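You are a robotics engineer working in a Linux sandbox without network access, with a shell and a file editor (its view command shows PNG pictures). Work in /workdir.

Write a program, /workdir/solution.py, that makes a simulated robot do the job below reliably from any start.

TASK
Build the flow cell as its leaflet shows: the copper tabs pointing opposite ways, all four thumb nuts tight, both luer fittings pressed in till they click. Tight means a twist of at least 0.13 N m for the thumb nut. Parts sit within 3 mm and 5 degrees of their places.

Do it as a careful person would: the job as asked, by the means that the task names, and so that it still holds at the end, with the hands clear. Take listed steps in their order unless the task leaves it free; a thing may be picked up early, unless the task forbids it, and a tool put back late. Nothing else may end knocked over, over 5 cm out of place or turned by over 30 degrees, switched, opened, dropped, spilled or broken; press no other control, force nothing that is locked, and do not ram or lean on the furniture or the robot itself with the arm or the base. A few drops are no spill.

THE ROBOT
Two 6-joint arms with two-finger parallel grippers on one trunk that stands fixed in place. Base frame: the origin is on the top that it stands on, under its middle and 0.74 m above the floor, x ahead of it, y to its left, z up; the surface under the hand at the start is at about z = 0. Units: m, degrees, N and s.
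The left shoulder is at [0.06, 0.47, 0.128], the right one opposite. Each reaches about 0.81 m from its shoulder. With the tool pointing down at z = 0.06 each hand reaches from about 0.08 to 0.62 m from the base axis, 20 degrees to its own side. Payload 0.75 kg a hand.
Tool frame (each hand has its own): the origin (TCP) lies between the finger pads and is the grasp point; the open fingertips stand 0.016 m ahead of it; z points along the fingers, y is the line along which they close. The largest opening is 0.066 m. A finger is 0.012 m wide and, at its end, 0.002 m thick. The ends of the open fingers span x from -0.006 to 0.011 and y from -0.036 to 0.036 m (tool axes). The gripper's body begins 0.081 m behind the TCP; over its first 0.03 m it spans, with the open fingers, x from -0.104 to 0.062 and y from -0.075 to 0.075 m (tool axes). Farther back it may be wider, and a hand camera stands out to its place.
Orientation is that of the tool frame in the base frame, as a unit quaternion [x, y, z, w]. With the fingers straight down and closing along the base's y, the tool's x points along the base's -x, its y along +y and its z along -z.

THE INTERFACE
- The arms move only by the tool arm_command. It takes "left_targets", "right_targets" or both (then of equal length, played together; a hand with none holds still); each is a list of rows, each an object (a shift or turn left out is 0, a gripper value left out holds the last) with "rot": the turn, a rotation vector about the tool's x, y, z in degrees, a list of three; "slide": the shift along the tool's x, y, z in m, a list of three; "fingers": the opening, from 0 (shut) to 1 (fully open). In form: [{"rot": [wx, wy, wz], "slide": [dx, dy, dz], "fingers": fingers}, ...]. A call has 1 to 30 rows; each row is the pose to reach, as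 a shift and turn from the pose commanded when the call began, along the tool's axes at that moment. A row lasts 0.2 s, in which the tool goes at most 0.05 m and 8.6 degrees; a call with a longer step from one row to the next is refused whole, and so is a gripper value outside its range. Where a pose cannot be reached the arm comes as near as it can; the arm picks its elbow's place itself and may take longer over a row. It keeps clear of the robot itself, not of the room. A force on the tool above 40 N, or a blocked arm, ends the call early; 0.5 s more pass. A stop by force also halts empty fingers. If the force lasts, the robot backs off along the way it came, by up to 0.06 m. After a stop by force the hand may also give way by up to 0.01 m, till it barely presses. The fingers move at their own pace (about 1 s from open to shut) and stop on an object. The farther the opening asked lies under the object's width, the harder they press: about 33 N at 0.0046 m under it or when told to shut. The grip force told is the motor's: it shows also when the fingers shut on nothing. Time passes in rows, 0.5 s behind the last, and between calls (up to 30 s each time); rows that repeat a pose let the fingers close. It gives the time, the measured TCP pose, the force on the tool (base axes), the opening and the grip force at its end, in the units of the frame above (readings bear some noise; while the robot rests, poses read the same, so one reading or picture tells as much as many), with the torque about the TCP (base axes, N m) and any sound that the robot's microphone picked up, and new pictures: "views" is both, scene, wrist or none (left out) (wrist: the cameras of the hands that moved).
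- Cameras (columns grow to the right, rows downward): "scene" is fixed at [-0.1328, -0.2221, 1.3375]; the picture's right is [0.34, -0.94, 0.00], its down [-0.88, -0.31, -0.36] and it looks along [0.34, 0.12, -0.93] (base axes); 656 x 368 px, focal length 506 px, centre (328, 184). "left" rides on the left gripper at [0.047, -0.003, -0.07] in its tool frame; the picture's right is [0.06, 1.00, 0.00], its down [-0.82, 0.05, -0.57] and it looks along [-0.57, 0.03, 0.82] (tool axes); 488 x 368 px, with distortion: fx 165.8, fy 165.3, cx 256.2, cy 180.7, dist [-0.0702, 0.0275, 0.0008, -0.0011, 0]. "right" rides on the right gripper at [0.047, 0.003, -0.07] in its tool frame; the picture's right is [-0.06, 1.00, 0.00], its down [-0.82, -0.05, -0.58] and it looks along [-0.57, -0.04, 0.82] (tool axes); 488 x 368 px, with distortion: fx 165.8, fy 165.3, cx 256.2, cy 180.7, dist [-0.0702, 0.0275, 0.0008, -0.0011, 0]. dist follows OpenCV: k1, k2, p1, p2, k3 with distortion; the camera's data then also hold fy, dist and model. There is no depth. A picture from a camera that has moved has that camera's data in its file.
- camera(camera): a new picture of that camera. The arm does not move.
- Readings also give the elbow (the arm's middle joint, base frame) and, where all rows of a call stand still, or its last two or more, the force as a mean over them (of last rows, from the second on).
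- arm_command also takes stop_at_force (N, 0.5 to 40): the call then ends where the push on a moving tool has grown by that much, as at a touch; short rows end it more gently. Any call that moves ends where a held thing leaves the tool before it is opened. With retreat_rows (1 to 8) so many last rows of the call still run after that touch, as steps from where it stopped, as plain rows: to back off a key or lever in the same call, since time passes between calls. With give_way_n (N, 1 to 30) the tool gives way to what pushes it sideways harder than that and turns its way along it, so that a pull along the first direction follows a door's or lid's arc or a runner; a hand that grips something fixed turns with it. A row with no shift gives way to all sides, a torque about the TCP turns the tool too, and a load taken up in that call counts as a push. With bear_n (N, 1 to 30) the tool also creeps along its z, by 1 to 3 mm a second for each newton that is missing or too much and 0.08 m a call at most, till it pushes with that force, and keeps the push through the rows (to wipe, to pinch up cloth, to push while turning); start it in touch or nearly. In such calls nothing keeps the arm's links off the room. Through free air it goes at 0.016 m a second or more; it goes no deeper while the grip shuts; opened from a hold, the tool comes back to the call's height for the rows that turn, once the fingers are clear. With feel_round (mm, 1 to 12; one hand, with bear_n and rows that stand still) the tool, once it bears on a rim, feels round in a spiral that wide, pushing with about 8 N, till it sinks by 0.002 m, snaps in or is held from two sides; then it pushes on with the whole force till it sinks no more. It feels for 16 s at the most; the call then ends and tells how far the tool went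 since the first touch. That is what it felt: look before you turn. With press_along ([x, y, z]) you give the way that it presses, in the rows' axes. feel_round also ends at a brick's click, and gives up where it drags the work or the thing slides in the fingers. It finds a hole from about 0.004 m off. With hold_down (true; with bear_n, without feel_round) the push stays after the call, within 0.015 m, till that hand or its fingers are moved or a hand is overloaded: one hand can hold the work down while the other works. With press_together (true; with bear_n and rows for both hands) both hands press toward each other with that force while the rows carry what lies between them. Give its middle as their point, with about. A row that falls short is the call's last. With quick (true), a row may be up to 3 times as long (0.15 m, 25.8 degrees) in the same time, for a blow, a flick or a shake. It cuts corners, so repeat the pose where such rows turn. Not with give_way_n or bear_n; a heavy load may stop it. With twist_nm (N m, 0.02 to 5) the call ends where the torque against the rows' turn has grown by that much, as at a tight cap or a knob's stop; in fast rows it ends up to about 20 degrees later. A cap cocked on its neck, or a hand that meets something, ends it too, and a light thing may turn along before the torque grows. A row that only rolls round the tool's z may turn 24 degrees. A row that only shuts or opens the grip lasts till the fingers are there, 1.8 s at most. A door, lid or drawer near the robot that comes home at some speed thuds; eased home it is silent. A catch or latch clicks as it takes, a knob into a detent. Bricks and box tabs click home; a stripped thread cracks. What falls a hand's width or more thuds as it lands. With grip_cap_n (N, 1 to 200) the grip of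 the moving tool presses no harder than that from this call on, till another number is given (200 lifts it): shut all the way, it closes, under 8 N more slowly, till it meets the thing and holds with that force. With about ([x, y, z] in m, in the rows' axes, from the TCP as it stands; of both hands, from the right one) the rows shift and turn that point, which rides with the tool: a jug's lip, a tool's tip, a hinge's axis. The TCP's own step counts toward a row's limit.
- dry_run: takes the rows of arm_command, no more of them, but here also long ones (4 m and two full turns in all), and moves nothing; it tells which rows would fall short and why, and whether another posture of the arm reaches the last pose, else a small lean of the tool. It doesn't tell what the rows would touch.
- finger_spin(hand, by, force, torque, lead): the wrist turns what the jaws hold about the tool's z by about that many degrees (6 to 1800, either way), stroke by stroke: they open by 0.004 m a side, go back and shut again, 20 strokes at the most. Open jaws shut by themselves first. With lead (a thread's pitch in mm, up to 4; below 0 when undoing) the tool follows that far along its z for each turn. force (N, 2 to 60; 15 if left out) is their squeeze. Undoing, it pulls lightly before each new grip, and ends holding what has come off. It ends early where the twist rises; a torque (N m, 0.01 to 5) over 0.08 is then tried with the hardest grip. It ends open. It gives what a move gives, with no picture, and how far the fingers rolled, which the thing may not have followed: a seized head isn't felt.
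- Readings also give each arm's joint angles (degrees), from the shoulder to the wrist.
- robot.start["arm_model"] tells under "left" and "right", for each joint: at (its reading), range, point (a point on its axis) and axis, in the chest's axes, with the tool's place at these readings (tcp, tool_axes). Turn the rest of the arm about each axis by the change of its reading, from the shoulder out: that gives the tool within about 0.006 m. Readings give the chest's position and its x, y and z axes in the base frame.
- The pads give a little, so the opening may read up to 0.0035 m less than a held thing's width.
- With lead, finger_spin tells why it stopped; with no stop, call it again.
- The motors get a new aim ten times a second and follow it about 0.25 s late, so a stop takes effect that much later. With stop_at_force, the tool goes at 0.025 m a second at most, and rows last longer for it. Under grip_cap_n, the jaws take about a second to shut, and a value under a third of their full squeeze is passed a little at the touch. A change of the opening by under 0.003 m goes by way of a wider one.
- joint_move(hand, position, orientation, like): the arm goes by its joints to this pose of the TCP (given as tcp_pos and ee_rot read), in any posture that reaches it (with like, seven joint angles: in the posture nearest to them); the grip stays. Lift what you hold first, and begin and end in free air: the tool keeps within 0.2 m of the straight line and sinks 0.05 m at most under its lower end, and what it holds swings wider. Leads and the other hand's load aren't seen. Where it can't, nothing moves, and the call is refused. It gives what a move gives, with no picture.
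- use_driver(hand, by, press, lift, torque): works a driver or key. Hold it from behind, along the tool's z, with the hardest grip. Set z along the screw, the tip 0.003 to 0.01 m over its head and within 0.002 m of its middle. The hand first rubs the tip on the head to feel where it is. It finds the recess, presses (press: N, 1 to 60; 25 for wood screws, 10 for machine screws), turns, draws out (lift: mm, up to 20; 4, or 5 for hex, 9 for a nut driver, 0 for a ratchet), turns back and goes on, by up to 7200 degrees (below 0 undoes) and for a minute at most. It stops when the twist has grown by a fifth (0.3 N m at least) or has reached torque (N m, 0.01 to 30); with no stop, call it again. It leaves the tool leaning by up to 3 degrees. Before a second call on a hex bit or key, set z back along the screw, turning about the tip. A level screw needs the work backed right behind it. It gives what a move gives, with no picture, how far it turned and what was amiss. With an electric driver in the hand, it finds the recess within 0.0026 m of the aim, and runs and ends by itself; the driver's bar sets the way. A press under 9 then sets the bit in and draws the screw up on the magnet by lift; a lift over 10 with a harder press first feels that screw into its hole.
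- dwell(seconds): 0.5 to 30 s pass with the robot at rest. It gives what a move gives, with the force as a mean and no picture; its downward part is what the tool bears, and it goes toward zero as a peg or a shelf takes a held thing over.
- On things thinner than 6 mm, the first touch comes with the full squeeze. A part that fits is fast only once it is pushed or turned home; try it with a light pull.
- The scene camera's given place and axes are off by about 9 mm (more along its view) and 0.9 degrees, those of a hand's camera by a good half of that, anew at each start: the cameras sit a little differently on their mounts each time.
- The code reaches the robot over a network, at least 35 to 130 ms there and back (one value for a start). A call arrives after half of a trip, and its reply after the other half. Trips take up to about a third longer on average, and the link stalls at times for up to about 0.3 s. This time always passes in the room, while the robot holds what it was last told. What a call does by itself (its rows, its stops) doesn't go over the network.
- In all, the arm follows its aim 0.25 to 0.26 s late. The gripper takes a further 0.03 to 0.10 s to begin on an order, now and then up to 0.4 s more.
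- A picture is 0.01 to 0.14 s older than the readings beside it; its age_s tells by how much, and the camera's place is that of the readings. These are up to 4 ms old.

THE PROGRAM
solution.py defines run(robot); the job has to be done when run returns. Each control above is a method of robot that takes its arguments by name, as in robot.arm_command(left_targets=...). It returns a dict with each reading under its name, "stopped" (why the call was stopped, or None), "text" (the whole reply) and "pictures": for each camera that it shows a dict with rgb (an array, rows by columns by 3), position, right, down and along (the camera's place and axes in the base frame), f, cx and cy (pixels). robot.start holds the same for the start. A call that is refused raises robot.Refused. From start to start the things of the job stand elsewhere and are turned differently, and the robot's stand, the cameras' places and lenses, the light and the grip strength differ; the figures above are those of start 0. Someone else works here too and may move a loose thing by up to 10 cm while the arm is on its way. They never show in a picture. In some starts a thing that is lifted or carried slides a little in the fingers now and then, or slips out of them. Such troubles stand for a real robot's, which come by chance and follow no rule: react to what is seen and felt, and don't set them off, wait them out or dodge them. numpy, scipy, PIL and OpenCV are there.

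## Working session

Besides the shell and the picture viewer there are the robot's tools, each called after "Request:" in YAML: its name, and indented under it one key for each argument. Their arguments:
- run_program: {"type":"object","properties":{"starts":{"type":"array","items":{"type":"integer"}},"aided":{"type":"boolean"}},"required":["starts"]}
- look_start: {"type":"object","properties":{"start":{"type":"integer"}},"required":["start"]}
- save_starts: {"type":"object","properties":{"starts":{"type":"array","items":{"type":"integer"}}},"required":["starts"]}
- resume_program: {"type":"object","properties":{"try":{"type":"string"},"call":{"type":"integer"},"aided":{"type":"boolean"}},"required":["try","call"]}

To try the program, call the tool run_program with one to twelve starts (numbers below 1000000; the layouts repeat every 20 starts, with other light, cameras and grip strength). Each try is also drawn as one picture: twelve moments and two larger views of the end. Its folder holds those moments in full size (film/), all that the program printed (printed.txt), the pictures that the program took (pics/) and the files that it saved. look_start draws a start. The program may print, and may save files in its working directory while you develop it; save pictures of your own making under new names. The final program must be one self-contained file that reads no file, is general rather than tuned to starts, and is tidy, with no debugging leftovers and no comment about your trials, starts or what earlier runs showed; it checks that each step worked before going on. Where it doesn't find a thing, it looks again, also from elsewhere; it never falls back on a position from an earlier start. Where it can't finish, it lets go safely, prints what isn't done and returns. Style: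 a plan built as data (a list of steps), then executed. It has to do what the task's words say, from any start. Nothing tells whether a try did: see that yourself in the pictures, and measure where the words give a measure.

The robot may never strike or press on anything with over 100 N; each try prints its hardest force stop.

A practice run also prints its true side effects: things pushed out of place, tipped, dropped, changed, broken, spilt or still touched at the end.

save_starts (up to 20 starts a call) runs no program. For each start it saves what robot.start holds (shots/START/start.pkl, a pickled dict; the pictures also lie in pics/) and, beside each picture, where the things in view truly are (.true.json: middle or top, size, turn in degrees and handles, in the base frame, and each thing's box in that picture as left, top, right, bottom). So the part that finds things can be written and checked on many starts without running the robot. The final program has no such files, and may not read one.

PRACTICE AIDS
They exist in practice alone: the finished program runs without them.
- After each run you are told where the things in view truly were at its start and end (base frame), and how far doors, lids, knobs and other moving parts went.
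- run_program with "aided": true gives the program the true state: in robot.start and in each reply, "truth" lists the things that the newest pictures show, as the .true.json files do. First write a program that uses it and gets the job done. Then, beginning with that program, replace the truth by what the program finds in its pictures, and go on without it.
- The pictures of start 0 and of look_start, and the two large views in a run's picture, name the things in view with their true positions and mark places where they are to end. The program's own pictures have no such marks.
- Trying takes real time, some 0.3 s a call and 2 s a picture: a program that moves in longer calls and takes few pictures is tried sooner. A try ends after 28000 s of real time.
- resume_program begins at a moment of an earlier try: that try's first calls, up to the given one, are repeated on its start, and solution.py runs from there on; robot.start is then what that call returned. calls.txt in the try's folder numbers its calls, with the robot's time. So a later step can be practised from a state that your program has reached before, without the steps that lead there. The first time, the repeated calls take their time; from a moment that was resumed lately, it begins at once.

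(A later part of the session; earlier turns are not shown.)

```bash
cd /workdir && cat src/d_arm.py
```

```text
# ---------------------------------------------------------------- arms

LIVE_JOINTS = [0, 1, 3, 4, 5, 6]
UPPER_ARM, FOREARM, HAND, ELBOW_KINK = 0.306, 0.300, 0.200, np.radians(11.3)
LONGEST_REACH = 0.599
FRICTION = np.radians([0.3, 0.55, 0.42, 0.15, 0.1, 0.33])
MISREAD = np.diag(np.radians([0.8, 0.6, 0.8, 2, 2, 3.5]) ** 2)
CARRY_HEIGHT = 0.135
LOOSELY = spread_of((8, 8, 0.7), (0.3, 0.3, 4))
ON_TABLE_OR_MAT = spread_of((8, 8, 2.5), (0.3, 0.3, 6))
NUDGED = spread_of((2, 2, 0.2), (0.1, 0.1, 1))


class Chain:
    """The kinematics of one arm."""

    def __init__(self, model, chest):
        self.rest = np.radians(model["at"])[LIVE_JOINTS]
        self.limits = np.radians(model["range"])[LIVE_JOINTS]
        self.points = np.array(model["point"])[LIVE_JOINTS] + chest
        self.axes = unit(np.array(model["axis"])[LIVE_JOINTS])
        axes = Rotation.from_matrix(np.array(model["tool_axes"]).T).as_matrix()
        self.tool = frame(model["tcp"] + chest, axes)
        self.shoulder = self.points[1]

    def forward(self, joints):
        """The tool's pose and its Jacobian."""
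        pose, axes, points = np.eye(4), [], []
        for axis, point, angle in zip(self.axes, self.points, joints - self.rest):
            axes.append(pose[:3, :3] @ axis)
            points.append(apply(pose, point))
            turn = cv2.Rodrigues(axis * angle)[0]
            pose = pose @ frame(point - turn @ point, turn)
        pose = pose @ self.tool
        return pose, np.vstack([np.cross(axes, pose[:3, 3] - points).T, np.transpose(axes)])

    def solve(self, pose, joints=None):
        """The joint angles for a pose, starting from the given ones."""
        joints = self.guess(pose) if joints is None else joints
        for _ in range(15):
            here, jacobian = self.forward(joints)
            turn = Rotation.from_matrix(pose[:3, :3] @ here[:3, :3].T).as_rotvec()
            miss = np.r_[pose[:3, 3] - here[:3, 3], turn]
            if np.abs(miss).max() < 1e-5:
                break
            step = np.linalg.solve(jacobian.T @ jacobian + 1e-6 * np.eye(6), jacobian.T @ miss)
            joints = joints + step / max(1.0, np.abs(step).max() / 0.4)
        return joints

    def wrist(self, pose):
        """From the shoulder to the wrist."""
        return pose[:3, 3] - HAND * pose[:3, 2] - self.shoulder

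    def bearing(self, pose):
        x, y, _ = self.wrist(pose)
        return np.degrees(np.arctan2(y, x))

    def guess(self, pose):
        wrist = self.wrist(pose)
        span = np.clip(np.linalg.norm(wrist), 0.1, LONGEST_REACH)
        spread = np.arccos(span / (UPPER_ARM + FOREARM))
        slope = np.arctan2(np.hypot(*wrist[:2]), wrist[2])
        sense, bearing = self.axes[0, 2], self.bearing(pose)
        return np.array([sense * np.radians(bearing), slope - spread - ELBOW_KINK,
                         2 * spread + ELBOW_KINK, 0, np.pi - slope - spread,
                         sense * np.radians(wrap(bearing - heading(pose)))])

    def within_reach(self, pose):
        """The pose, shifted along the table into the ring that the arm can work in."""
        wrist = self.wrist(pose)
        farthest = np.sqrt(max(LONGEST_REACH ** 2 - wrist[2] ** 2, 0.04))
        radius = np.hypot(*wrist[:2])
        shift = (np.clip(radius, 0.14, farthest) - radius) * unit(wrist[:2])
        return frame((*shift, 0)) @ pose

    def strain(self, pose):
        """Zero for a comfortable pose, one and more at the ends of reach or of a joint's range."""
        stretch = (np.linalg.norm(self.wrist(pose)) - 0.55) / (LONGEST_REACH - 0.55)
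        if stretch >= 1:
            return stretch
        joints = self.solve(pose)
        room = np.minimum(joints - self.limits[:, 0], self.limits[:, 1] - joints).min()
        return max(0.0, stretch, (25 - np.degrees(room)) / 15, (30 - np.degrees(joints[4])) / 15,
                   (0.19 - np.hypot(*self.wrist(pose)[:2])) / 0.05)


class Arm:
    """One arm and its camera.

    The motors read the joints wrongly by steady offsets and the camera sits off its stated
    place. Both errors are learnt from what the camera sees (a Kalman filter), so that all
    poses given to and taken from this class are true ones.
    """

    def __init__(self, robot, side):
        self.robot, self.side = robot, side
        start = robot.start
        self.chain = Chain(start["arm_model"][side], np.array(start["chest position"]))
        self.offsets, self.sag, self.sense = np.zeros(6), np.zeros(6), np.zeros(6)
        self.sounds, self.idle = "", 0.0
        self.take(start)
        self.aim = self.read
        self.mount = inverse(self.read) @ View(start["pictures"][side]).pose
        self.doubt = np.zeros((18, 18))
        self.doubt[:6, :6] = MISREAD
        self.doubt[6:12, 6:12] = spread_of(5, 0.4)
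        self.seen_from = self.joints
        self.load = self.hold = None

    # ---- state

    def take(self, reply):
        side = self.side
        turn = Rotation.from_quat(reply[side + "_ee_rot"]).as_matrix()
        self.read = frame(reply[side + "_tcp_pos"], turn)
        self.joints = self.chain.solve(self.read, np.radians(reply[side + "_joint angles"])[LIVE_JOINTS])
        self.opening, self.push = reply[side + "_grip_width"], reply[side + "_wrist_force"][2]
        self.torque = -np.dot(reply[side + "_torque"], turn[:, 2])
        self.sounds += reply.get("heard") or ""
        self.reply = reply

    @property
    def pose(self):
        return self.chain.forward(self.joints + self.offsets)[0]

    def upright(self, place, rolled=0.0):
        """The pose that points straight down at a place, with the wrist rolled by so much."""
        return pointing_down(place, self.chain.bearing(pointing_down(place)) - rolled)

    def joints_for(self, pose, near=None):
        near = self.joints if near is None else near
        return self.chain.solve(pose, near + self.offsets) - self.offsets

    def aim_for(self, joints, sense):
        """The command under which joints that move the given ways get to these angles."""
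        return self.chain.forward(joints + self.sag + sense * FRICTION)[0]

    # ---- motion

    def send(self, aims, opening=None, **options):
        """Plays commanded poses, a row each; tells whether they ran to their end."""
        self.sense = np.zeros(6)
        for first in range(0, len(aims), 20):
            rows = []
            for aim in aims[first:first + 20]:
                step = untwist(inverse(self.aim) @ aim)
                rows.append({"slide": step[:3].tolist(), "rot": np.degrees(step[3:]).tolist()})
                if opening is not None:
                    rows[-1]["fingers"] = float(np.clip(opening / FULL_OPENING, 0, 1))
            self.take(self.robot.arm_command(**{self.side + "_targets": rows}, **options))
            self.aim = self.read if self.reply["stopped"] else aim
            if not self.reply["stopped"] and f"(row {len(rows)}:" in self.reply["text"]:
                self.aim = self.aim_for(self.joints, 0)
            if self.load and self.opening < width_of(self.load.kind) - 6 * MM:
                part, self.load = self.load, None
                log("   DROP", part.kind, "from", xyz(part.pose), "at", xyz(self.pose), self.reply.get("heard"), self.reply["stopped"])  #dev
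                raise Dropped(f"the {part.kind} slipped out of the fingers")
            if self.reply["stopped"]:
                return False
        return True

    def follow(self, poses, opening=None, free=True, **options):
        """Goes through true poses, leading each joint by its friction."""
        path = [self.joints]
        for pose in poses:
            path.append(self.joints_for(pose, path[-1]))
        sense, aims = self.sense, [self.aim]
        for before, joints in zip(path, path[1:]):
            moving = np.abs(path[-1] - path[0]) + np.abs(joints - before) > np.radians(0.15)
            sense = np.where(moving & (joints != before), np.sign(joints - before), sense)
            aims += in_rows(aims[-1], self.aim_for(joints, sense))
        done = self.send(aims[1:] + aims[-1:], opening, **options)
        if done:
            self.sense = sense
            if free:
                gain = 0.5 * (np.abs(path[-1] - path[max(len(path) - 4, 0)]) > np.radians(1))
                self.sag = np.clip(self.sag + gain * (path[-1] - self.joints), -0.03, 0.03)
        return done

    def glide(self, goal, step=0.02, **options):
        """A straight move."""
        here = self.pose
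        way = untwist(inverse(here) @ goal)
        count = int(max(np.linalg.norm(way[:3]) / step, np.linalg.norm(way[3:]) / 0.12)) + 1
        shares = np.arange(1, count + 1) / count
        return self.follow([self.chain.within_reach(between(here, goal, s)) for s in shares], **options)

    def travel(self, goal, opening=None):
        """Goes up to carrying height, across and down, turning the way the wrist allows."""
        chain, here = self.chain, self.pose
        goal = chain.within_reach(goal)
        height = max(CARRY_HEIGHT, min(here[2, 3], goal[2, 3]))
        first, last = (raised(end, max(height - end[2, 3], 0)) for end in (here, goal))
        yaws = [chain.bearing(end) + wrap(heading(end) - chain.bearing(end)) for end in (first, last)]
        leans = [level((0, 0, 0), -yaw) @ frame(rotation=end[:3, :3])
                 for yaw, end in zip(yaws, (first, last))]
        turn = abs(yaws[1] - yaws[0]) + abs(lean(first) - lean(last))
        count = int(max(np.linalg.norm(last[:3, 3] - first[:3, 3]) / 0.035, turn / 7)) + 1
        poses = climb(here, first)
        for share in np.arange(1, count + 1) / count:
            place = first[:3, 3] + share * (last[:3, 3] - first[:3, 3])
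            poses.append(level(place, yaws[0] + share * (yaws[1] - yaws[0])) @ between(*leans, share))
        poses += poses[-1:] + climb(last, goal)
        return self.follow([chain.within_reach(pose) for pose in poses], opening)

    def run_up(self, goal, beyond=0.0):
        """Draws back upward and eases down to a pose, so that all joints slide as they arrive.

        With beyond, it then goes on straight down by so much.
        """
        joints = self.joints_for(goal)
        rise = self.joints_for(raised(goal, 0.01), joints) - joints
        side = np.where(np.abs(rise) > np.radians(0.25), np.sign(rise), -self.sense + (self.sense == 0))
        back = rise + side * np.maximum(np.radians(0.6) - np.abs(rise), 0)
        path = [joints + share * back for share in (0.85, 0.7, 0.55, 0.4, 0.27, 0.15, 0.06, 0)]
        path += [joints - rise * depth / 0.01 for depth in np.linspace(0, beyond, int(beyond / 0.0015) + 2)[1:]]
        aims = [self.aim]
        for step, sense in [(joints + back, side)] * 2 + [(step, -side) for step in path]:
            aims += in_rows(aims[-1], self.aim_for(step, sense))
        done = self.send(aims[1:])
        self.sense = -side * done
        return joints

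    def settle(self, goal, tolerance=0.7 * MM, tries=5):
        """Comes to rest at a pose, trying over again till it is close enough.

        The joints stick, so they cannot creep there; but a run-up ends much the same each time.
        """
        for attempt in range(tries):
            joints = self.run_up(goal)
            if self.reply["stopped"]:
                return False
            self.idle, miss = self.push, self.pose[:3, 3] - goal[:3, 3]
            gain = 0.9 if np.linalg.norm(miss) > 2.5 * MM else max(0.7 / (1 + attempt / 2), 0.35)
            self.sag = np.clip(self.sag + gain * (joints - self.joints), -0.03, 0.03)
            log("   settle", attempt, miss * 1000, round(wrap(heading(self.pose) - heading(goal)), 1))  #dev
            if np.hypot(*miss[:2]) < tolerance and abs(miss[2]) < 2 * MM:
                return True
        return False

    def sink(self, height, push):
        """Goes on down to a height, or till the tool bears harder by push than when it settled."""
        left = self.pose[2, 3] - height + 6 * MM
        while self.push < self.idle + push and left > 0 and self.pose[2, 3] > height + 1.5 * MM:
            way, sense = min(self.pose[2, 3] - height, 4 * MM), self.sense
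            if not self.send([raised(self.aim, -way * share) for share in (0.33, 0.66, 1, 1)]):
                return
            self.sense, left = sense, left - way

    def fingers(self, opening):
        sense = self.sense
        self.send([self.aim], opening)
        self.sense = sense

    @property
    def rolled(self):
        """The last joint's angle in degrees, counted round the tool's z."""
        return np.degrees(self.joints[5]) * np.sign(self.chain.axes[5] @ self.chain.tool[:3, 2])

    def roll(self, by, step=23, **options):
        """Turns the tool round its z."""
        count = int(np.ceil(abs(by) / step))
        return self.send([self.aim @ level((0, 0, 0), by * (i + 1) / count) for i in range(count)], **options)

    def wring(self):
        """Turns the tool on a little, and tells the torque that it takes."""
        self.roll(6, 2)
        return self.torque

    # ---- sight

    def look(self):
        """A picture from the hand, with the fingers and the load marked as being in the way."""
        view = View(self.robot.camera(camera=self.side)["pictures"][self.side])
        view.pose = self.pose @ self.mount
        for outline in finger_outlines(self.opening):
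            view.block_out(apply(inverse(self.mount), outline))
        if self.load:
            self.study_load(view)
        self.drift()
        return view

    def study_load(self, view):
        """Measures how the load sits in the fingers, and marks it as being in the way."""
        shape, pose = self.load.outline, inverse(self.mount) @ self.hold
        if self.load.kind in PLATES:
            fit = view.fit(pose, shape, spread_of(1, 3))
        else:
            fit = view.fit(pose, shape, spread_of(0.25, 0.3), (2, 1.5, 1.5))
        if fit.support < 0.75:
            wide = view.grope(pose, shape, spread_of((3, 1, 3), (2, 6, 1)))
            log("   grope", round(fit.support, 2), round(wide.support, 2))  #dev
            fit = wide if wide.support > fit.support + 0.1 else fit
        log("   load", round(fit.support, 2), round(fit.shown, 2), show(inverse(self.hold) @ self.mount @ fit.pose))  #dev
        if fit.support > 0.55:
            self.hold = self.mount @ fit.pose
        view.cover(self.pose @ self.hold, self.load.boxes())

    def find_mount(self, views):
        """Learns where the camera sits from the fingers in its pictures: (view, opening) pairs."""
        line = np.arange(-21, 21.1, 1.5) * MM
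        shifts = np.stack(np.meshgrid(line, line, line), -1).reshape(-1, 3)
        scores = sum(view.silhouette(inverse(self.mount), finger_edges(opening)[::2], shifts)
                     for view, opening in views)
        for _ in range(8):
            shift = shifts[scores.argmax()]
            scores[np.linalg.norm(shifts - shift, axis=1) < 3 * MM] = -np.inf
            tool, spread, support = inverse(self.mount @ frame(shift)), spread_of(3, 0.3), 1.0
            for view, opening in views:
                fit = view.fit(tool, lambda eye: finger_edges(opening), spread)
                tool, spread = fit.pose, np.linalg.inv(np.linalg.inv(spread) + fit.information)
                support = min(support, fit.support)
            log("   mount", _, round(support, 2))  #dev
            if support > 0.75:
                self.mount = inverse(tool)
                self.doubt[6:12, 6:12] = spread_of(0.4, 0.3)
                return True
        return False

    def expect(self, spread):
        """Begins to watch another part, whose pose is known with the covariance spread."""
        self.doubt[12:, :] = self.doubt[:, 12:] = 0
        self.doubt[12:, 12:] = spread

    def waver(self):
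        """Trusts what was learnt less, as the watched part didn't show where it should."""
        self.doubt[:6, :6] += MISREAD / 2
        self.doubt[12:, 12:] += 4 * NUDGED

    def sensitivity(self, pose):
        """How a part's pose before the camera changes with each quantity that is learnt."""
        tool, jacobian = self.chain.forward(self.joints + self.offsets)
        camera = tool @ self.mount
        axes = np.c_[jacobian[3:], np.zeros((3, 3)), camera[:3, :3]]
        shifts = np.c_[jacobian[:3], camera[:3, :3], np.zeros((3, 3))]
        pivots = np.array([tool[:3, 3]] * 6 + [camera[:3, 3]] * 6)
        shifts = shifts + np.cross(axes.T, pose[:3, 3] - pivots).T
        back = pose[:3, :3].T
        return np.c_[-np.vstack([back @ shifts, back @ axes]), np.eye(6)]

    def drift(self):
        """Lets the offsets grow less certain with the way that the joints have gone."""
        way = np.abs(self.joints - self.seen_from)
        way = np.minimum(way + 0.2 * way.sum(), 1.0)
        self.doubt[:6, :6] += np.diag((np.radians(0.02) + 0.003 * way) ** 2)
        self.seen_from = self.joints

    def behold(self, view, part, pose, least=0.7):
        """Searches a picture for the watched part round a pose; tells whether it shows plainly.

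        The less of it is in sight, the better that has to fit.
        """
        slope = self.sensitivity(pose)
        fit = view.grope(inverse(view.pose) @ pose, part.edges, slope @ self.doubt @ slope.T)
        if fit.support < max(least, 1.2 - 0.8 * fit.shown):
            log("   NOT SEEN", part.kind, round(fit.support, 2), round(fit.shown, 2))  #dev
            return False
        self.learn(view, part, pose, fit)
        if part.kind == "copper" and view.tab_is_opposite(fit.pose):
            part.pose = part.pose @ level((0, 0, 0), 180)
            self.expect(LOOSELY)
            log("   TAB FLIPPED")  #dev
        return True

    def glimpse(self, view, part):
        """Learns what it can from the little that may show of a part, which may have been nudged.

        Tells whether the picture leaves it credible that the part is there.
        """
        slope = self.sensitivity(part.pose)
        for _ in range(2):
            fit = view.grope(inverse(view.pose) @ part.pose, part.edges, slope @ self.doubt @ slope.T, 700)
            if fit.support > 0.75 or fit.shown < 0.1:
                break
            self.doubt[12:, 12:] += NUDGED
        if fit.support > 0.65:
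            self.learn(view, part, part.pose, fit)
        if fit.support <= 0.65: log("   NOT SEEN glimpse", part.kind, round(fit.support, 2), round(fit.shown, 2))  #dev
        return fit.support > 0.55 or fit.shown < 0.1

    def learn(self, view, part, pose, fit):
        """Updates the calibration and the watched part's pose from a fit that began at pose."""
        slope = self.sensitivity(pose)
        spread = slope @ self.doubt @ slope.T
        gain = self.doubt @ slope.T @ np.linalg.inv(spread)
        change = gain @ untwist(inverse(pose) @ view.pose @ fit.pose)
        left = np.linalg.inv(np.linalg.inv(spread) + fit.information)
        self.doubt = self.doubt - gain @ (spread - left) @ gain.T
        self.offsets = self.offsets + change[:6]
        log("   learn", part.kind, round(fit.support, 2), round(fit.shown, 2), "innov", show(inverse(pose) @ view.pose @ fit.pose), "offs", np.degrees(self.offsets), "sd", np.sqrt(np.diag(left))[:3] * 1e3)  #dev
        self.mount = self.mount @ twist(change[6:12])
        view.pose = self.pose @ self.mount
        part.pose = view.pose @ fit.pose
        log("      ->", xyz(part.pose))  #dev


def in_rows(start, goal):
    """Splits a commanded step into rows that are short enough."""
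    way = untwist(inverse(start) @ goal)
    count = int(max(np.linalg.norm(way[:3]) / 0.047, np.degrees(np.linalg.norm(way[3:])) / 8.2)) + 1
    return [between(start, goal, (i + 1) / count) for i in range(count)]


def climb(start, goal):
    count = int(np.ceil(abs(goal[2, 3] - start[2, 3]) / 0.025))
    return [between(start, goal, (i + 1) / count) for i in range(count)]
```

```bash
cd /workdir && sed -n 1,350p src/f_skills.py
```

```text
# ---------------------------------------------------------------- skills

PAD = 3.5 * MM
BITE = {"felt": 3 * MM, "end plate": 10 * MM, "nut": 10 * MM, "luer": 18 * MM, "lying luer": 9.2 * MM,
        "leaning nut": 13 * MM, "lying nut": 13 * MM, "upturned nut": 12.5 * MM}
LOWEST_TILT, TIP = 38, 74
ASKEW = spread_of((1.5, 1.5, 3), (4, 4, 1.5))
SUPPORT = {"nut": 0.85, "luer": 0.75}
TUMBLED = spread_of((4, 4, 5), (7, 7, 5))
STACKED = spread_of((1, 1, 0.5), (0.3, 0.3, 1))
TRUNK = [solid((0.05, 0.05), 0, 0.06), solid((0.035, 0.035), 0, 0.3)]
WORK_AREA = (0.31, -0.1), (0.33, 0.62)
LOOKOUTS = ((0.27, 40), (0.25, 80), (0.42, 55), (0.42, 15), (0.25, -5))
SNUG, TIGHT, TIGHT_ENOUGH = 0.1, 0.2, 0.18
STROKE = 270
TOUCH = 5


def bite(kind):
    """How far below a part's top the fingertips reach."""
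    return BITE.get(kind, 9 * MM)


def grip_on(kind, turn, tilt):
    """A tool pose in a part's frame that holds the part between the fingertips."""
    tips = HEIGHT[kind] - bite(kind)
    off_axis = 0 if kind == "nut" else PAD
    back = 3.5 * MM * (kind == "lying luer")
    grip = level((0, 0, 0), turn) @ pointing_down((-back, 0, tips + 3 * MM), 0, tilt)
    grip = grip @ frame((-off_axis, 0, 3 * MM - FINGERTIP))
    return raised(grip, tips - lowest(grip)) if kind == "felt" else grip


def lowest(tool):
    """The height of the fingertips' lowest corner."""
    return apply(tool, [(PAD + x, 0, FINGERTIP) for x in (-4 * MM, 4 * MM)])[:, 2].min()


def opening_for(kind):
    return min(width_of(kind) + 12 * MM, FULL_OPENING)


def awkwardness(arm, pose):
    """How unfit a tool pose is for an arm, together with the pose above it."""
    turned = abs(wrap(heading(pose) - arm.chain.bearing(pose)))
    above = at_height(pose, max(pose[2, 3] + 0.03, 0.115))
    return max(arm.chain.strain(pose), arm.chain.strain(above)) ** 2 + turned / 600


@dataclass
class Choice:
    """Which arm takes which part, by which grip, to which seat: on the cell, or on the table if toppled."""
    cost: float
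    arm: Arm
    part: Part
    grip: np.ndarray
    seat: np.ndarray


class Builder:
    """Knows where the parts lie and carries out the steps."""

    def __init__(self, robot):
        self.robot = robot
        self.arms = [Arm(robot, side) for side in ("right", "left")]
        self.cell = self.choice = self.home = None
        self.loose, self.missed, self.clearings = [], [], []
        self.dips = self.doubts = 0

    # ---- getting about

    def outlook(self, arm, radius, inward):
        """A pose high over the table, so far from the shoulder and so many degrees inward."""
        yaw = -inward * np.sign(arm.chain.shoulder[1])
        return level((*arm.chain.shoulder[:2], 0.25), yaw) @ pointing_down((radius, 0, 0))

    def park(self, arm):
        goal = self.outlook(arm, 0.25, 10)
        if apart(arm.pose, goal) > 0.03 or arm.pose[2, 3] < 0.2:
            arm.travel(goal)

    def take_turn(self, arm):
        for other in self.arms:
            if other is not arm:
                self.park(other)

    # ---- searching

    def surveys(self):
        """Pictures of the table from one place after another, each with the area that it shows."""
        def overview():
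            return View(self.robot.camera(camera="scene")["pictures"]["scene"]), *WORK_AREA

        self.take_turn(None)
        yield overview()
        for arm in self.arms:
            self.take_turn(arm)
            for radius, inward in LOOKOUTS:
                arm.travel(self.outlook(arm, radius, inward), FULL_OPENING)
                if radius < 0.3:
                    yield overview()
                yield arm.look(), self.outlook(arm, radius + 0.08, inward)[:2, 3], 0.22

    def search(self, kind):
        """The loose parts of a kind. If none is known, it looks till one shows plainly."""
        doubtful, surveys = [], self.surveys()
        while not any(name_of(part.kind) == kind for part in self.loose):
            view, middle, span = next(surveys, (None,) * 3)
            if view is None and not doubtful:
                self.missed = []
                raise Trouble(f"no {kind} is to be seen")
            if view is None:
                self.loose.append(max(doubtful, key=lambda part: part.score))
                break
            view.cover(self.cell.pose, self.cell.boxes(), 0.01)
            for part in view.recognise(kind, middle, span, 3 * MM):
                part.score -= 0.15 * sum(name_of(other.kind) == kind and apart(part.pose, other.pose) < 0.04
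                                         for other in self.missed)
                if part.score > PLAIN - 0.1: log("   candidate", kind, round(part.score, 2), xyz(part.pose))  #dev
                if part.score > PLAIN - 0.1:
                    (self.loose if part.score > PLAIN else doubtful).append(part)
        return [part for part in self.loose if name_of(part.kind) == kind]

    def spot(self, arm, part):
        """Looks for a loose part where it is thought to be, where glare is forgiven, and round about."""
        view = arm.look()
        view.cover(self.cell.pose, self.cell.boxes())
        found = [other for other in view.recognise(name_of(part.kind), part.pose[:2, 3], 0.15, 2.5 * MM)
                 if other.score > PLAIN or (part.kind != "felt" and apart(other.pose, part.pose) < 0.04)]
        found.sort(key=lambda other: 2 * apart(other.pose, part.pose) - other.score)
        log("   spot", part.kind, xyz(part.pose), [(round(float(p.score), 2), xyz(p.pose)[[0, 1, 3]].round().tolist()) for p in found])  #dev
        for other in found:
            other = other if other.kind in FLAT else view.stance(other)
            for spread in (LOOSELY, TUMBLED) if other.kind in FLAT else (ON_TABLE_OR_MAT,):
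                arm.expect(spread)
                if arm.behold(view, other, other.pose, SUPPORT.get(other.kind, 0.8)):
                    part.kind, part.pose = other.kind, other.pose
                    return True
        return False

    def vantages(self, arm, view, tool):
        """Poses near the given one, first those from which the cell shows best past fingers and load."""
        cell, options = self.cell, []
        rim = apply(cell.pose, np.vstack([rectangle(SLAB + 12 * MM, SLAB_TOP),
                                          rectangle(PLATE + 8 * MM, cell.top())])[:, :3])
        for turn in (0, 40, -40, 80, -80):
            for x in (-0.12, -0.06, -0.03, 0, 0.03, 0.06, 0.1):
                for y in (0, 0.06, -0.06, 0.1, -0.1, 0.14, -0.14):
                    stand = level((*cell.pose[:2, 3], 0.16), heading(tool) + turn)
                    pose = stand @ pointing_down((x, y, 0), 0, tilt_of(tool))
                    shown = view.shows(apply(inverse(pose @ arm.mount), rim)[None]).mean()
                    options.append((1.5 * np.hypot(x, y) + abs(turn) / 600 - shown, pose))
        taken = []
        for _, pose in sorted(options, key=lambda option: option[0]):
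            if all(apart(pose, other) > 0.07 for other in taken):
                if arm.chain.strain(pose) < 0.9 and not self.crowding(pose):
                    taken.append(pose)
                    yield pose

    def sight_cell(self, arm, view):
        """Measures the cell where it is thought to be, or else round about."""
        cell = self.cell
        arm.expect(LOOSELY)
        ground = level((*cell.pose[:2, 3], 0), heading(cell.pose))
        if arm.behold(view, cell, ground, 0.75):
            return True
        for _, pose in view.match(cell, ground, 0.16, 2 * MM, 3):
            turn = wrap(heading(pose) - heading(ground), 180)
            if arm.behold(view, cell, level(pose[:3, 3], heading(ground) + turn), 0.8):
                return True
        return False

    def find_cell(self, arm, tool):
        """Gets a plain sight of the cell with the tool held much as given; tells whether it did."""
        view = arm.look()
        near = apart(arm.pose, self.cell.pose) < 0.1 and arm.pose[2, 3] > CARRY_HEIGHT - 0.01
        if near and not arm.load and self.sight_cell(arm, view):
            return True
        for pose in islice(self.vantages(arm, view, tool), 4):
            arm.travel(pose)
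            if self.sight_cell(arm, arm.look()):
                return True
        return False

    def come_over(self, arm, tool):
        """Measures the cell anew and brings the tool to a pose in its frame, high over it."""
        if not self.find_cell(arm, self.cell.pose @ tool):
            raise Trouble("the base isn't where it was")
        arm.travel(self.cell.pose @ tool)
        self.watch(arm, self.cell)

    def watch(self, arm, target):
        """Measures the cell, or the topmost plate past the rods and what is on them."""
        view = arm.look()
        if target is not self.cell:
            view.cover(self.cell.pose, self.cell.rods() + self.cell.fittings())
        return arm.glimpse(view, target)

    def top_plate(self, arm):
        """Turns the arm's attention from the cell to its topmost plate."""
        plate = self.cell.plates()[-1]
        arm.expect(STACKED)
        return Part(plate.kind, self.cell.pose @ plate.pose)

    # ---- choosing

    def crowding(self, tool):
        """Zero if the hand's body is well clear of the trunk and the cell, one if it touches."""
        points = apply(tool, hand_points())
        tower, half = solid(PLATE, 0, ROD_TOP + 0.01)
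        return ramp(min(gap(points, *box) for box in [*TRUNK, (self.cell.pose @ tower, half)]), 0.02, 0)

    def cost(self, arm, tool):
        return awkwardness(arm, tool) + 2 * self.crowding(tool)

    def choose_righting(self, part):
        """The best way to take a toppled nut and set it down nearer to upright, where a nut has been.

        The hand can tip it by little less than a right angle. If the nut lies askew for that, it is only moved.
        """
        angle, rounded = TOPPLED[part.kind], part.kind in ROUND
        moves = [(turn, LOWEST_TILT, min(angle, TIP)) for turn in range(0, 360, 30 if rounded else 360)]
        moves += [(turn, tilt, 0) for turn in (0, 180) for tilt in (0, 20) if not rounded]
        places = [level(place, yaw) for place in [*self.clearings, part.pose[:3, 3]] for yaw in range(0, 360, 30)]
        options = []
        for arm in self.arms:
            afterwards = [self.cost(arm, place @ grip_on("lying nut", 0, LOWEST_TILT)) for place in places]
            for turn, tilt, by in moves:
                grip = grip_on(part.kind, turn, tilt)
                taking = self.cost(arm, part.pose @ grip) + 1 + (by == 0) - 4 * part.score
                tip = tipped(part.kind, angle - by) @ inverse(tipped(part.kind)) @ level((0, 0, 0), -turn * rounded)
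                options.append((taking, arm, grip, tip, np.array(afterwards) * (angle - by > 30)))
        choices = [Choice(taking + self.cost(arm, place @ tip @ grip) + later, arm, part, grip, place @ tip)
                   for taking, arm, grip, tip, afterwards in sorted(options, key=lambda option: option[0])[:5]
                   for place, later in zip(places, afterwards)]
        return min(choices, key=lambda choice: choice.cost)

    def choose(self, part, place, ways, yaws):
        """The best way to bring a part to a place on the cell.

        The tool may arrive turned by any of the ways, and the part by any of the yaws. A lying
        luer arrives with the hand leaning far over, which only has room between the nuts.
        """
        if part.kind in TOPPLED and name_of(part.kind) == "nut":
            return self.choose_righting(part)
        options, tilts, upright = [], (0, 10, 20, 28, 35), np.eye(4)
        turns = range(0, 360, 30 if part.kind in ROUND else 180)
        if part.kind == "lying luer":
            tilts, upright = (LOWEST_TILT,), inverse(tipped(part.kind))
            ways = [side * (90 + np.sign(place[0]) * off) for side in (1, -1) for off in (16, 21)]

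        for tilt in tilts:
            grips = {turn: grip_on(part.kind, turn, tilt) for turn in turns}
            for arm in self.arms:
                taking = {turn: self.cost(arm, part.pose @ grips[turn]) for turn in turns}
                giving = {way: self.cost(arm, self.cell.pose @ level(place, way) @ upright @ grips[0]) for way in ways}
                options += [Choice(taking[turn] + giving[way] + tilt / 50 - 4 * part.score, arm, part, grips[turn],
                                   level(place, way - turn * (part.kind != "lying luer")))
                            for turn in turns for way in ways if not yaws or (way - turn) % 360 in yaws]
        return min(options, key=lambda option: option.cost)

    def next_port(self):
        """A free port. The one that suits a hand leaning over is kept for last, in case a luer lies."""
        cell, lying = self.cell, Part("lying luer", self.cell.pose)
        taken = [part.pose[:2, 3].tolist() for part in cell.fitted if part.kind == "luer"]
        return max(((*port, cell.top()) for port in PORTS.tolist() if port not in taken),
                   key=lambda place: self.choose(lying, place, (), ()).cost)

    # ---- handling

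    def fetch(self, kind, place, ways=(0, 180), yaws=()):
        """Brings a part over its place on the cell, and returns the arm and the part's seat."""
        if not any(arm.load for arm in self.arms):
            self.take_up(kind, place, ways, yaws)
        arm, seat = self.choice.arm, self.choice.seat
        self.come_over(arm, at_height(seat, ROD_TOP + 0.025) @ inverse(arm.hold))
        return arm, seat

    def take_up(self, kind, place, ways, yaws):
        """Finds a part and picks it up; a toppled nut is set upright first."""
        for _ in range(6):
            self.choice = choice = self.approach(kind, place, ways, yaws)
            arm, part = choice.arm, choice.part
            (self.right_luer if part.kind == "lying luer" else self.pick)(arm, part, choice.grip)
            self.home = arm.load.pose
            self.clearings += [part.pose[:3, 3]] * (part.kind == "nut")
            if arm.load.kind == kind:
                return
            self.home = choice.seat
            self.put_back()
        raise Trouble(f"the {kind} won't stand upright")

    def approach(self, kind, place, ways, yaws):
        """Goes over a part of a kind with the arm that suits it, and returns how to take it."""
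        spotted = None
        for _ in range(8):
            choice = min((self.choose(part, place, ways, yaws) for part in self.search(kind)),
                         key=lambda choice: choice.cost)
            arm, part = choice.arm, choice.part
            log("CHOICE", kind, arm.side, round(choice.cost + 4 * part.score, 2), "tilt", round(180 - lean(choice.grip)), xyz(part.pose), "call", self.robot.n)  #dev
            if spotted == (arm, part):
                return choice
            self.take_turn(arm)
            for back in (0.02, 0.09):
                tool = part.pose @ choice.grip
                tilt = 10 if part.kind in TOPPLED else tilt_of(tool)
                stand = level((*tool[:2, 3], CARRY_HEIGHT + 0.005), heading(tool))
                arm.travel(stand @ pointing_down((-back - 0.1 * np.tan(np.radians(tilt)), 0, 0), 0, tilt), FULL_OPENING)
                if self.spot(arm, part):
                    spotted, part.score = (arm, part), 1.5
                    break
            else:
                self.loose.remove(part)
                self.missed.append(part)
        raise Trouble(f"no {kind} stays in sight")

    def pick(self, arm, part, grip):
        self.hover(arm, part, grip)
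        self.lift(arm, part, grip)

    def right_luer(self, arm, part, grip):
        """Takes a lying luer, and counts the end toward the camera as its top."""
        forward = level((0, 0, 0), heading(grip))
        self.pick(arm, part, grip)
        part.pose = part.pose @ forward
        arm.load, arm.hold = Part("luer", part.pose @ tipped(part.kind)), arm.hold @ forward @ tipped(part.kind)

    def turn_round(self, arm, part):
        """Lays a luer back that was taken by the wrong end, and turns it round on the table."""
        self.put_back()
        self.loose.pop()
        arm.travel(at_height(part.pose @ grip_on(part.kind, 0, 0), CARRY_HEIGHT))
        arm.expect(LOOSELY)
        self.pick(arm, part, grip_on(part.kind, 0, 0))
        bearing = arm.chain.bearing(arm.pose)
        self.home = level(part.pose[:3, 3], bearing + np.copysign(155, wrap(heading(arm.pose) - bearing)))
        self.put_back()

    def hover(self, arm, part, grip):
        """Looks at a part from ever nearer, and ends with open fingers just over it."""
        clear = HEIGHT[part.kind] - lowest(grip) + 8 * MM
        above = raised(part.pose @ grip, clear + 0.02)
        if abs(wrap(heading(above) - heading(arm.pose))) > 20 or apart(above, arm.pose) > 0.05:
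            arm.travel(at_height(above, max(CARRY_HEIGHT - 0.03, above[2, 3])))
        arm.glide(above, opening=opening_for(part.kind))
        for _ in range(3):
            view = arm.look()
            seen = arm.behold(view, part, part.pose)
            if not seen:
```

```bash
cd /workdir && sed -n 351,700p src/f_skills.py; cat src/g_plan.py
```

```text
                arm.waver()
                seen = arm.behold(view, part, part.pose)
            if not seen or abs(wrap(heading(part.pose @ grip) - heading(above))) > 20:
                raise Trouble(f"the {part.kind} doesn't lie as it seemed to")
            way = apart(arm.pose, part.pose @ grip)
            arm.settle(raised(part.pose @ grip, clear), 1.3 * MM, 5)
            if way < 6 * MM:
                break

    def lift(self, arm, part, grip):
        if not (self.pinch if part.kind == "felt" else self.clasp)(arm, part, grip):
            arm.fingers(opening_for(part.kind))
            arm.glide(raised(arm.pose, 0.04), 0.01)
            raise Trouble(f"the fingers didn't get hold of the {part.kind}")
        arm.load, arm.hold = part, inverse(arm.pose) @ part.pose
        arm.hold[1, 3] = 0
        self.loose = [other for other in self.loose if other is not part]
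        self.dips = 0
        arm.glide(raised(arm.pose, 0.04), 0.008)

    def clasp(self, arm, part, grip):
        """Lowers the fingers round a part and shuts them; tells whether they hold it."""
        arm.glide(part.pose @ grip, 0.005, stop_at_force=15)
        log("   at grip", show(inverse(part.pose @ grip) @ arm.pose), arm.push)  #dev
        short = arm.pose[2, 3] - (part.pose @ grip)[2, 3]
        return short < bite(part.kind) - 1 * MM and self.close_on(arm, part.kind)

    def pinch(self, arm, part, grip):
        """Takes the felt by its upper edge, whose height it feels first; the rest must stand clear."""
        part.pose = raised(part.pose, self.touch(arm, raised(part.pose @ grip, bite(part.kind)), 12 * MM))
        goal, lead = part.pose @ grip, 0.0
        for _ in range(4):
            arm.fingers(opening_for(part.kind))
            arm.settle(raised(goal, lead), 1.2 * MM, 3)
            holds, short = self.close_on(arm, part.kind), arm.pose[2, 3] - goal[2, 3]
            log("   pinch", show(inverse(goal) @ arm.pose), arm.push)  #dev
            if holds and abs(short) < 0.7 * MM:
                return True
            lead -= 0.6 * short if holds else max(short, 0.5 * MM)
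        return holds and abs(short) < 1.3 * MM

    def close_on(self, arm, kind):
        """Shuts the fingers, and tells whether they stopped at the width of the part."""
        arm.fingers(0)
        log("   width", arm.opening, arm.reply[arm.side + "_grip_force"])  #dev
        return abs(arm.opening - width_of(kind) + 1 * MM) < 3 * MM

    def measure(self, arm, target, place):
        """The load's pose in the frame of a place on the target, from a new picture."""
        self.doubts = 0 if self.watch(arm, target) else self.doubts + 1
        if self.doubts >= 3:
            self.doubts = 0
            arm.waver()
            raise Trouble(f"the {target.kind} isn't where it seemed to be")
        miss = inverse(target.pose @ place) @ arm.pose @ arm.hold
        log("   miss", show(miss), arm.reply[arm.side + "_wrist_force"])  #dev
        return miss

    def align(self, arm, target, place, tolerance=0.9 * MM):
        """Holds the load at a place on the target, as the camera sees the two."""
        for _ in range(4):
            arm.settle(target.pose @ place @ inverse(arm.hold), tolerance, 4)
            miss = self.measure(arm, target, place)
            if np.hypot(*miss[:2, 3]) < tolerance + 0.3 * MM and lean(miss) < 2 and not self.doubts:
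                if abs(heading(miss)) < 1 or arm.load.kind in ROUND:
                    return
        if np.linalg.norm(miss[:3, 3]) > 5 * MM:
            raise Trouble(f"the {arm.load.kind} can't be lined up")

    def dip(self, arm, target, mouth, aside, depth):
        """Lowers the load gently at a mouth, a pose in the target's frame; tells where it got to."""
        goal = target.pose @ mouth @ frame((*aside, 0)) @ inverse(arm.hold)
        arm.run_up(raised(goal, 1 * MM), depth + 1 * MM)
        arm.sink(goal[2, 3] - depth, TOUCH)
        log("   dip", self.dips, aside * 1000)  #dev
        return self.measure(arm, target, mouth)

    def insert(self, arm, target, mouth, depth, enough):
        """Dips the load into a mouth till it sinks in far enough.

        Each dip makes up for where the earlier ones came down, and after some it feels round.
        """
        lead = np.zeros(2)
        for _ in range(8):
            radius = min(0.5 * MM * np.sqrt(max(self.dips - 1, 0)), 2.2 * MM)
            around = radius * np.array([np.cos(2.4 * self.dips), np.sin(2.4 * self.dips)])
            miss = self.dip(arm, target, mouth, lead + around, depth)
            if miss[2, 3] < -enough and np.hypot(*miss[:2, 3]) < 3 * MM and lean(miss) < 4.5:
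                return
            self.dips += 1
            lead = np.clip(lead - 0.4 * (miss[:2, 3] - around), -4 * MM, 4 * MM)
            if miss[2, 3] < -2 * MM:
                arm.glide(raised(arm.pose, 5 * MM - miss[2, 3]), 0.006, free=False)
        raise Trouble(f"the {arm.load.kind} won't go in")

    def let_go(self, arm, seat):
        part, arm.load = arm.load, None
        arm.fingers(opening_for(part.kind) - 5 * MM * (part.kind == "luer"))
        self.cell.fitted.append(Part(part.kind, seat))
        arm.glide(at_height(arm.pose, CARRY_HEIGHT), 0.015)

    def put_back(self):
        """Sets a load down where it was taken from."""
        for arm in self.arms:
            if arm.load:
                part = Part(arm.load.kind, level(self.home[:3, 3], heading(self.home)))
                goal = self.home @ inverse(arm.hold)
                arm.travel(raised(goal, 0.02))
                arm.settle(raised(goal, 5 * MM), 1.5 * MM, 3)
                arm.sink(goal[2, 3] - 2.5 * MM, TOUCH - 2)
                arm.load = None
                arm.fingers(opening_for(part.kind))
                self.loose.append(part)

    def lies_flat(self, arm):
        """Whether the topmost plate is seen to lie at its seat."""
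        cell, view = self.cell, arm.look()
        plate = cell.plates()[-1]
        view.cover(cell.pose, cell.rods())
        seat = inverse(view.pose) @ cell.pose @ plate.pose
        fit = view.grope(seat, plate.edges, ASKEW)
        miss = inverse(seat) @ fit.pose
        log("   CHECK", plate.kind, round(fit.support, 2), round(fit.shown, 2), show(miss))  #dev
        near_truth(self.robot, self.cell.pose, plate.kind)  #dev
        return fit.support > 0.65 and lean(miss) < 2 and np.linalg.norm(miss[:3, 3]) < 3.5 * MM

    def touch(self, arm, goal, opening):
        """Presses the fingertips on what they should meet at a pose; tells how far above it they stop."""
        arm.fingers(opening)
        arm.glide(raised(goal, 0.022), 0.012)
        arm.settle(raised(goal, 0.014), 1.2 * MM, 3)
        arm.sink(goal[2, 3] - 6 * MM, TOUCH + 2)
        height = arm.pose[2, 3] - goal[2, 3]
        log("   pat", opening, (arm.pose[:3, 3] - goal[:3, 3]) * 1000, arm.push)  #dev
        arm.glide(raised(arm.pose, 0.015), 0.008, free=False)
        return height

    def pat(self, arm, opening):
        """Touches the part laid last; tells how far above its place its top is."""
        part = self.cell.fitted[-1]
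        tool = self.cell.pose @ part.pose @ self.choice.grip
        top = (self.cell.pose @ part.pose)[2, 3] + HEIGHT[part.kind]
        return self.touch(arm, raised(tool, top - lowest(tool)), opening)

    def straddle(self, rod):
        """Brings open, upright fingers round the nut on a rod, with the wrist rolled back."""
        cell = self.cell
        grip = level((*RODS[rod], cell.top())) @ grip_on("nut", 0, 0)

        arm = min(self.arms, key=lambda arm: arm.chain.strain(arm.upright((cell.pose @ grip)[:3, 3]))
                  + 0.3 * (apart(arm.pose, cell.pose) > 0.1))

        def tool():
            return arm.upright((cell.pose @ grip)[:3, 3], -STROKE / 2)

        self.take_turn(arm)
        if abs(arm.opening - opening_for("nut")) > 2 * MM:
            arm.fingers(opening_for("nut"))
        self.come_over(arm, inverse(cell.pose) @ at_height(tool(), CARRY_HEIGHT))
        for _ in range(2):
            arm.settle(at_height(tool(), ROD_TOP + 0.014 + FINGERTIP), 1.3 * MM, 4)
            self.watch(arm, cell)
            if apart(arm.pose, tool()) < 1.6 * MM:
                break
        arm.glide(tool(), 0.005, stop_at_force=15)
        near_truth(self.robot, cell.pose @ grip, "nut", 0.01)  #dev
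        log("   straddle", arm.side, rod, round(arm.rolled), (inverse(cell.pose @ grip) @ arm.pose)[:3, 3] * 1000, round(lean(arm.pose), 1))  #dev
        if np.linalg.norm(arm.pose[:3, 3] - tool()[:3, 3]) > 5 * MM:
            self.leave_nut(arm)
            raise Trouble("the fingers didn't get round the nut")
        return arm

    def leave_nut(self, arm):
        arm.fingers(opening_for("nut"))
        arm.glide(at_height(arm.pose, CARRY_HEIGHT), 0.015)

    # ---- steps

    def calibrate(self, side):
        """Parks an arm and finds out how its camera sits."""
        arm = next(arm for arm in self.arms if arm.side == side)
        self.park(arm)
        views = []
        for opening in (FULL_OPENING, 0.03):
            arm.fingers(opening)
            views.append((View(self.robot.camera(camera=side)["pictures"][side]), arm.opening))
        if not arm.find_mount(views):
            arm.travel(self.outlook(arm, 0.3, 30))
            raise Trouble(f"the {side} camera doesn't show its fingers")
        log("mount", show(arm.mount))  #dev

    def locate(self, kind):
        """Finds the base."""
        for view, middle, span in self.surveys():
            cell = Cell(kind, level((*middle, 0)))
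            for score, cell.pose in view.match(cell, cell.pose, span, 3 * MM, 2):
                log("   candidate", kind, round(score, 2), xyz(cell.pose))  #dev
                self.cell = cell
                arm = min(self.arms, key=lambda arm: np.linalg.norm(arm.chain.wrist(pointing_down(cell.pose[:3, 3]))))
                self.take_turn(arm)
                if score > PLAIN - 0.1 and self.find_cell(arm, arm.upright(cell.pose[:3, 3])):
                    return
        raise Trouble("the base isn't to be seen")

    def stack(self, kind):
        """Threads a plate onto the four rods; a second copper plate with its tab the other way."""
        cell = self.cell
        yaws = [round(heading(plate.pose) + 180) % 360 for plate in cell.plates() if plate.kind == kind == "copper"]
        arm, seat = self.fetch(kind, (0, 0, cell.top()), yaws=yaws)
        self.align(arm, cell, at_height(seat, ROD_TOP + 5 * MM))
        self.insert(arm, cell, at_height(seat, ROD_TOP), 9 * MM, 5.5 * MM)
        tips = lowest(inverse(arm.hold))
        arm.glide(cell.pose @ raised(seat, max(-tips, 0) + 0.8 * MM) @ inverse(arm.hold), 0.007, free=False)
        log("   down", show(inverse(cell.pose @ seat) @ arm.pose @ arm.hold), arm.reply[arm.side + "_wrist_force"])  #dev
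        self.let_go(arm, seat)

    def bed_down(self, kind):
        """Sees that the plate lies flat on the stack, and presses it down if it doesn't."""
        arm = self.choice.arm
        if not self.lies_flat(arm):
            height = self.pat(arm, 48 * MM)
            arm.glide(at_height(arm.pose, CARRY_HEIGHT), 0.015, opening=FULL_OPENING)
            if not self.lies_flat(arm) and height > 3 * MM:
                raise Trouble(f"the {kind} hangs on the rods")

    def inlay(self, kind):
        """Sets the felt into the window of the topmost frame, till the fingertips reach the rim."""
        plate = self.cell.plates()[-1]
        arm, seat = self.fetch(kind, plate.pose[:3, 3])
        window, mouth = self.top_plate(arm), raised(inverse(plate.pose) @ seat, HEIGHT[plate.kind])
        arm.glide(window.pose @ raised(mouth, 0.025) @ inverse(arm.hold))
        self.watch(arm, window)
        self.align(arm, window, raised(mouth, 6 * MM))
        tips = lowest(inverse(arm.hold))
        log("   tips", tips * 1000)  #dev
        self.insert(arm, window, mouth, tips + 1 * MM, tips - 1.9 * MM)
        self.let_go(arm, seat)

    def tuck_in(self, kind):
        """Feels that the felt is flush with its frame, and takes it up again if it isn't."""
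        arm, cell = self.choice.arm, self.cell
        rim = self.pat(arm, 42 * MM)
        proud = self.pat(arm, 12 * MM) - rim
        arm.glide(at_height(arm.pose, ROD_TOP + 0.025), 0.015, opening=opening_for(kind))
        arm.look(); near_truth(self.robot, self.cell.pose, kind)  #dev
        if proud > 1.2 * MM:
            felt = Part(kind, raised(cell.pose @ cell.fitted[-1].pose, proud))
            arm.expect(TUMBLED)
            if not arm.behold(arm.look(), felt, felt.pose, 0.6):
                raise Trouble("the felt stands out of the frame")
            flat = level(apply(felt.pose, (0, 0, HEIGHT[kind])) - (0, 0, HEIGHT[kind]), heading(felt.pose))
            self.pick(arm, felt, inverse(felt.pose) @ flat @ self.choice.grip)
            cell.fitted.pop()
            raise Missing("the felt stood out of the frame")

    def put_on(self, rod):
        """Sets a nut on a rod."""
        cell = self.cell
        arm, seat = self.fetch("nut", (*RODS[rod], cell.top()), range(0, 360, 30))
        self.align(arm, cell, at_height(seat, ROD_TOP + 5 * MM))
        self.insert(arm, cell, at_height(seat, ROD_TOP), 7 * MM, 4 * MM)
        self.let_go(arm, at_height(seat, ROD_TOP - 8 * MM))

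    def run_down(self, rod):
        """Spins the nut down till two strokes in a row are stopped, keeping the hand over the rod."""
        arm, nut = self.straddle(rod), self.cell.fitted[-1]
        start, place, stops = arm.aim, arm.pose[:3, 3], 0
        for stroke in range(16):
            if not self.close_on(arm, "nut"):
                absent = stroke == 0 and arm.opening < 8 * MM
                self.leave_nut(arm)
                if not absent:
                    raise Trouble("the fingers lost the nut")
                self.cell.fitted.pop()
                raise Missing("there is no nut on the rod")
            stops = 0 if arm.roll(STROKE / 2 - arm.rolled, 4 if stops else 23, twist_nm=SNUG) else stops + 1
            log("   stroke", stroke, round(arm.rolled), "T", round(arm.torque, 2), "w", arm.opening, (arm.pose[:3, 3] - place) * 1000)  #dev
            if stops == 2:
                nut.pose = at_height(nut.pose, self.cell.top())
                self.leave_nut(arm)
                return
            arm.fingers(2 * NUT_RADIUS + 8 * MM)
            if not stops:
                start = frame(np.clip(0.7 * (place - arm.pose[:3, 3]), -3 * MM, 3 * MM)) @ start
            turned = arm.rolled + STROKE / 2
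            arm.send([start @ level((0, 0, 0), angle) for angle in np.linspace(turned, 0, int(abs(turned) / 23) + 2)])
            if np.linalg.norm(arm.pose[:3, 3] - place) > 6 * MM:
                break
        self.leave_nut(arm)
        raise Trouble("the nut isn't down yet")

    def wring_nut(self, rod):
        """Turns a nut on in small steps till it is tight; returns their torques less the wrist's friction.

        Fingers that slip on the nut wander off it, which ends the turn too.
        """
        arm = self.straddle(rod)
        idle = np.mean([arm.wring() for _ in range(5)])
        if not self.close_on(arm, "nut"):
            self.leave_nut(arm)
            raise Trouble("the fingers didn't get hold of the nut")
        place, twists = arm.pose, [arm.wring() - idle for _ in range(3)]
        while arm.rolled < STROKE / 2 and apart(arm.pose, place) < 2.3 * MM and np.median(twists[-3:]) < TIGHT:
            twists.append(arm.wring() - idle)
        log("   tighten", rod, round(idle * 100), np.round(np.array(twists) * 100).astype(int), round(apart(arm.pose, place) * 1000, 1), arm.opening)  #dev
        self.leave_nut(arm)
        return twists

    def tighten(self, rod):
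        """Tightens a nut over again till it is tight from the very start of a new grip."""
        reached = 0
        for _ in range(4):
            twists = self.wring_nut(rod)
            if np.median(twists[1:4]) > TIGHT - 0.01:
                return
            reached = max(reached, np.sort(twists)[-2])
        if reached < TIGHT_ENOUGH:
            raise Trouble("the nut isn't tight yet")

    def press_in(self, kind):
        """Pushes a luer fitting into a port of the end plate till it clicks."""
        plate = self.cell.plates()[-1]
        arm, seat = self.fetch(kind, self.next_port())
        if self.choice.part.kind == "lying luer" and not arm.look().shows_bore(inverse(arm.mount) @ arm.hold):
            self.turn_round(arm, self.choice.part)
            raise Trouble("the luer lay the wrong way round")
        lid, mouth = self.top_plate(arm), inverse(plate.pose) @ seat
        arm.glide(lid.pose @ raised(mouth, 0.015) @ inverse(arm.hold))
        self.watch(arm, lid)
        self.align(arm, lid, raised(mouth, 5 * MM))
        arm.sounds = ""
        self.insert(arm, lid, mouth, 6.5 * MM, 3.5 * MM)
        for _ in range(14):
            if "snap" in arm.sounds or arm.push > arm.idle + 21:
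                break
            arm.send([raised(arm.aim, -depth * MM) for depth in (1, 2, 2)])
            log("   press", show(inverse(lid.pose @ mouth) @ arm.pose @ arm.hold), arm.push, arm.sounds)  #dev
        if "snap" not in arm.sounds or self.measure(arm, lid, mouth)[2, 3] > -4.5 * MM:
            raise Trouble("the luer didn't click")
        self.let_go(arm, raised(seat, -LUER_STEM))
        arm.look(); near_truth(self.robot, self.cell.pose, "luer")  #dev



# ---------------------------------------------------------------- the plan

def layers(*kinds):
    return [(action, kind) for kind in kinds for action in ("stack", "bed_down")]


PLAN = [
    ("calibrate", "right"),
    ("calibrate", "left"),
    ("locate", "cell"),
    *layers("copper", "graphite", "gasket", "frame", "membrane", "frame"),
    ("inlay", "felt"),
    ("tuck_in", "felt"),
    *layers("gasket", "graphite", "copper", "end plate"),
    *[(action, rod) for rod in range(len(RODS)) for action in ("put_on", "run_down")],
    *[("tighten", rod) for _ in range(2) for rod in range(len(RODS))],
    *[("press_in", "luer") for _ in PORTS],
]
ATTEMPTS = 6


def carry_out(builder, steps):
    """Does the steps in turn, trying again where one goes wrong; returns those not done."""
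    done, failures = 0, [0] * len(steps)
    done, steps = resume_steps(builder, steps)  #dev
    while done < len(steps) and failures[done] < ATTEMPTS:
        action, what = steps[done]
        try:
            if failures[done] % 3 == 2:
                builder.put_back()
            log("STEP", action, what, "attempt", failures[done], "call", builder.robot.n)  #dev
            getattr(builder, action)(what)
            done += 1
            save(builder, done)  #dev
        except (Trouble, builder.robot.Refused) as trouble:
            print(f"{action} {what}: {trouble}")
            failures[done] += 1
            done -= isinstance(trouble, Missing)
            log("TROUBLE", action, what, trouble); trouble_hook(builder, done)  #dev
    return steps[done:]


def run(robot):
    robot = Recorder(robot)  #dev
    builder = Builder(robot)
    left = carry_out(builder, PLAN)
    try:
        builder.put_back()
    except Dropped as trouble:
        print(trouble)
    builder.take_turn(None)
    print("Not done: " + ", ".join(f"{action} {what}" for action, what in left) if left
          else "The flow cell is built.")
    end_hook(builder)  #dev
```

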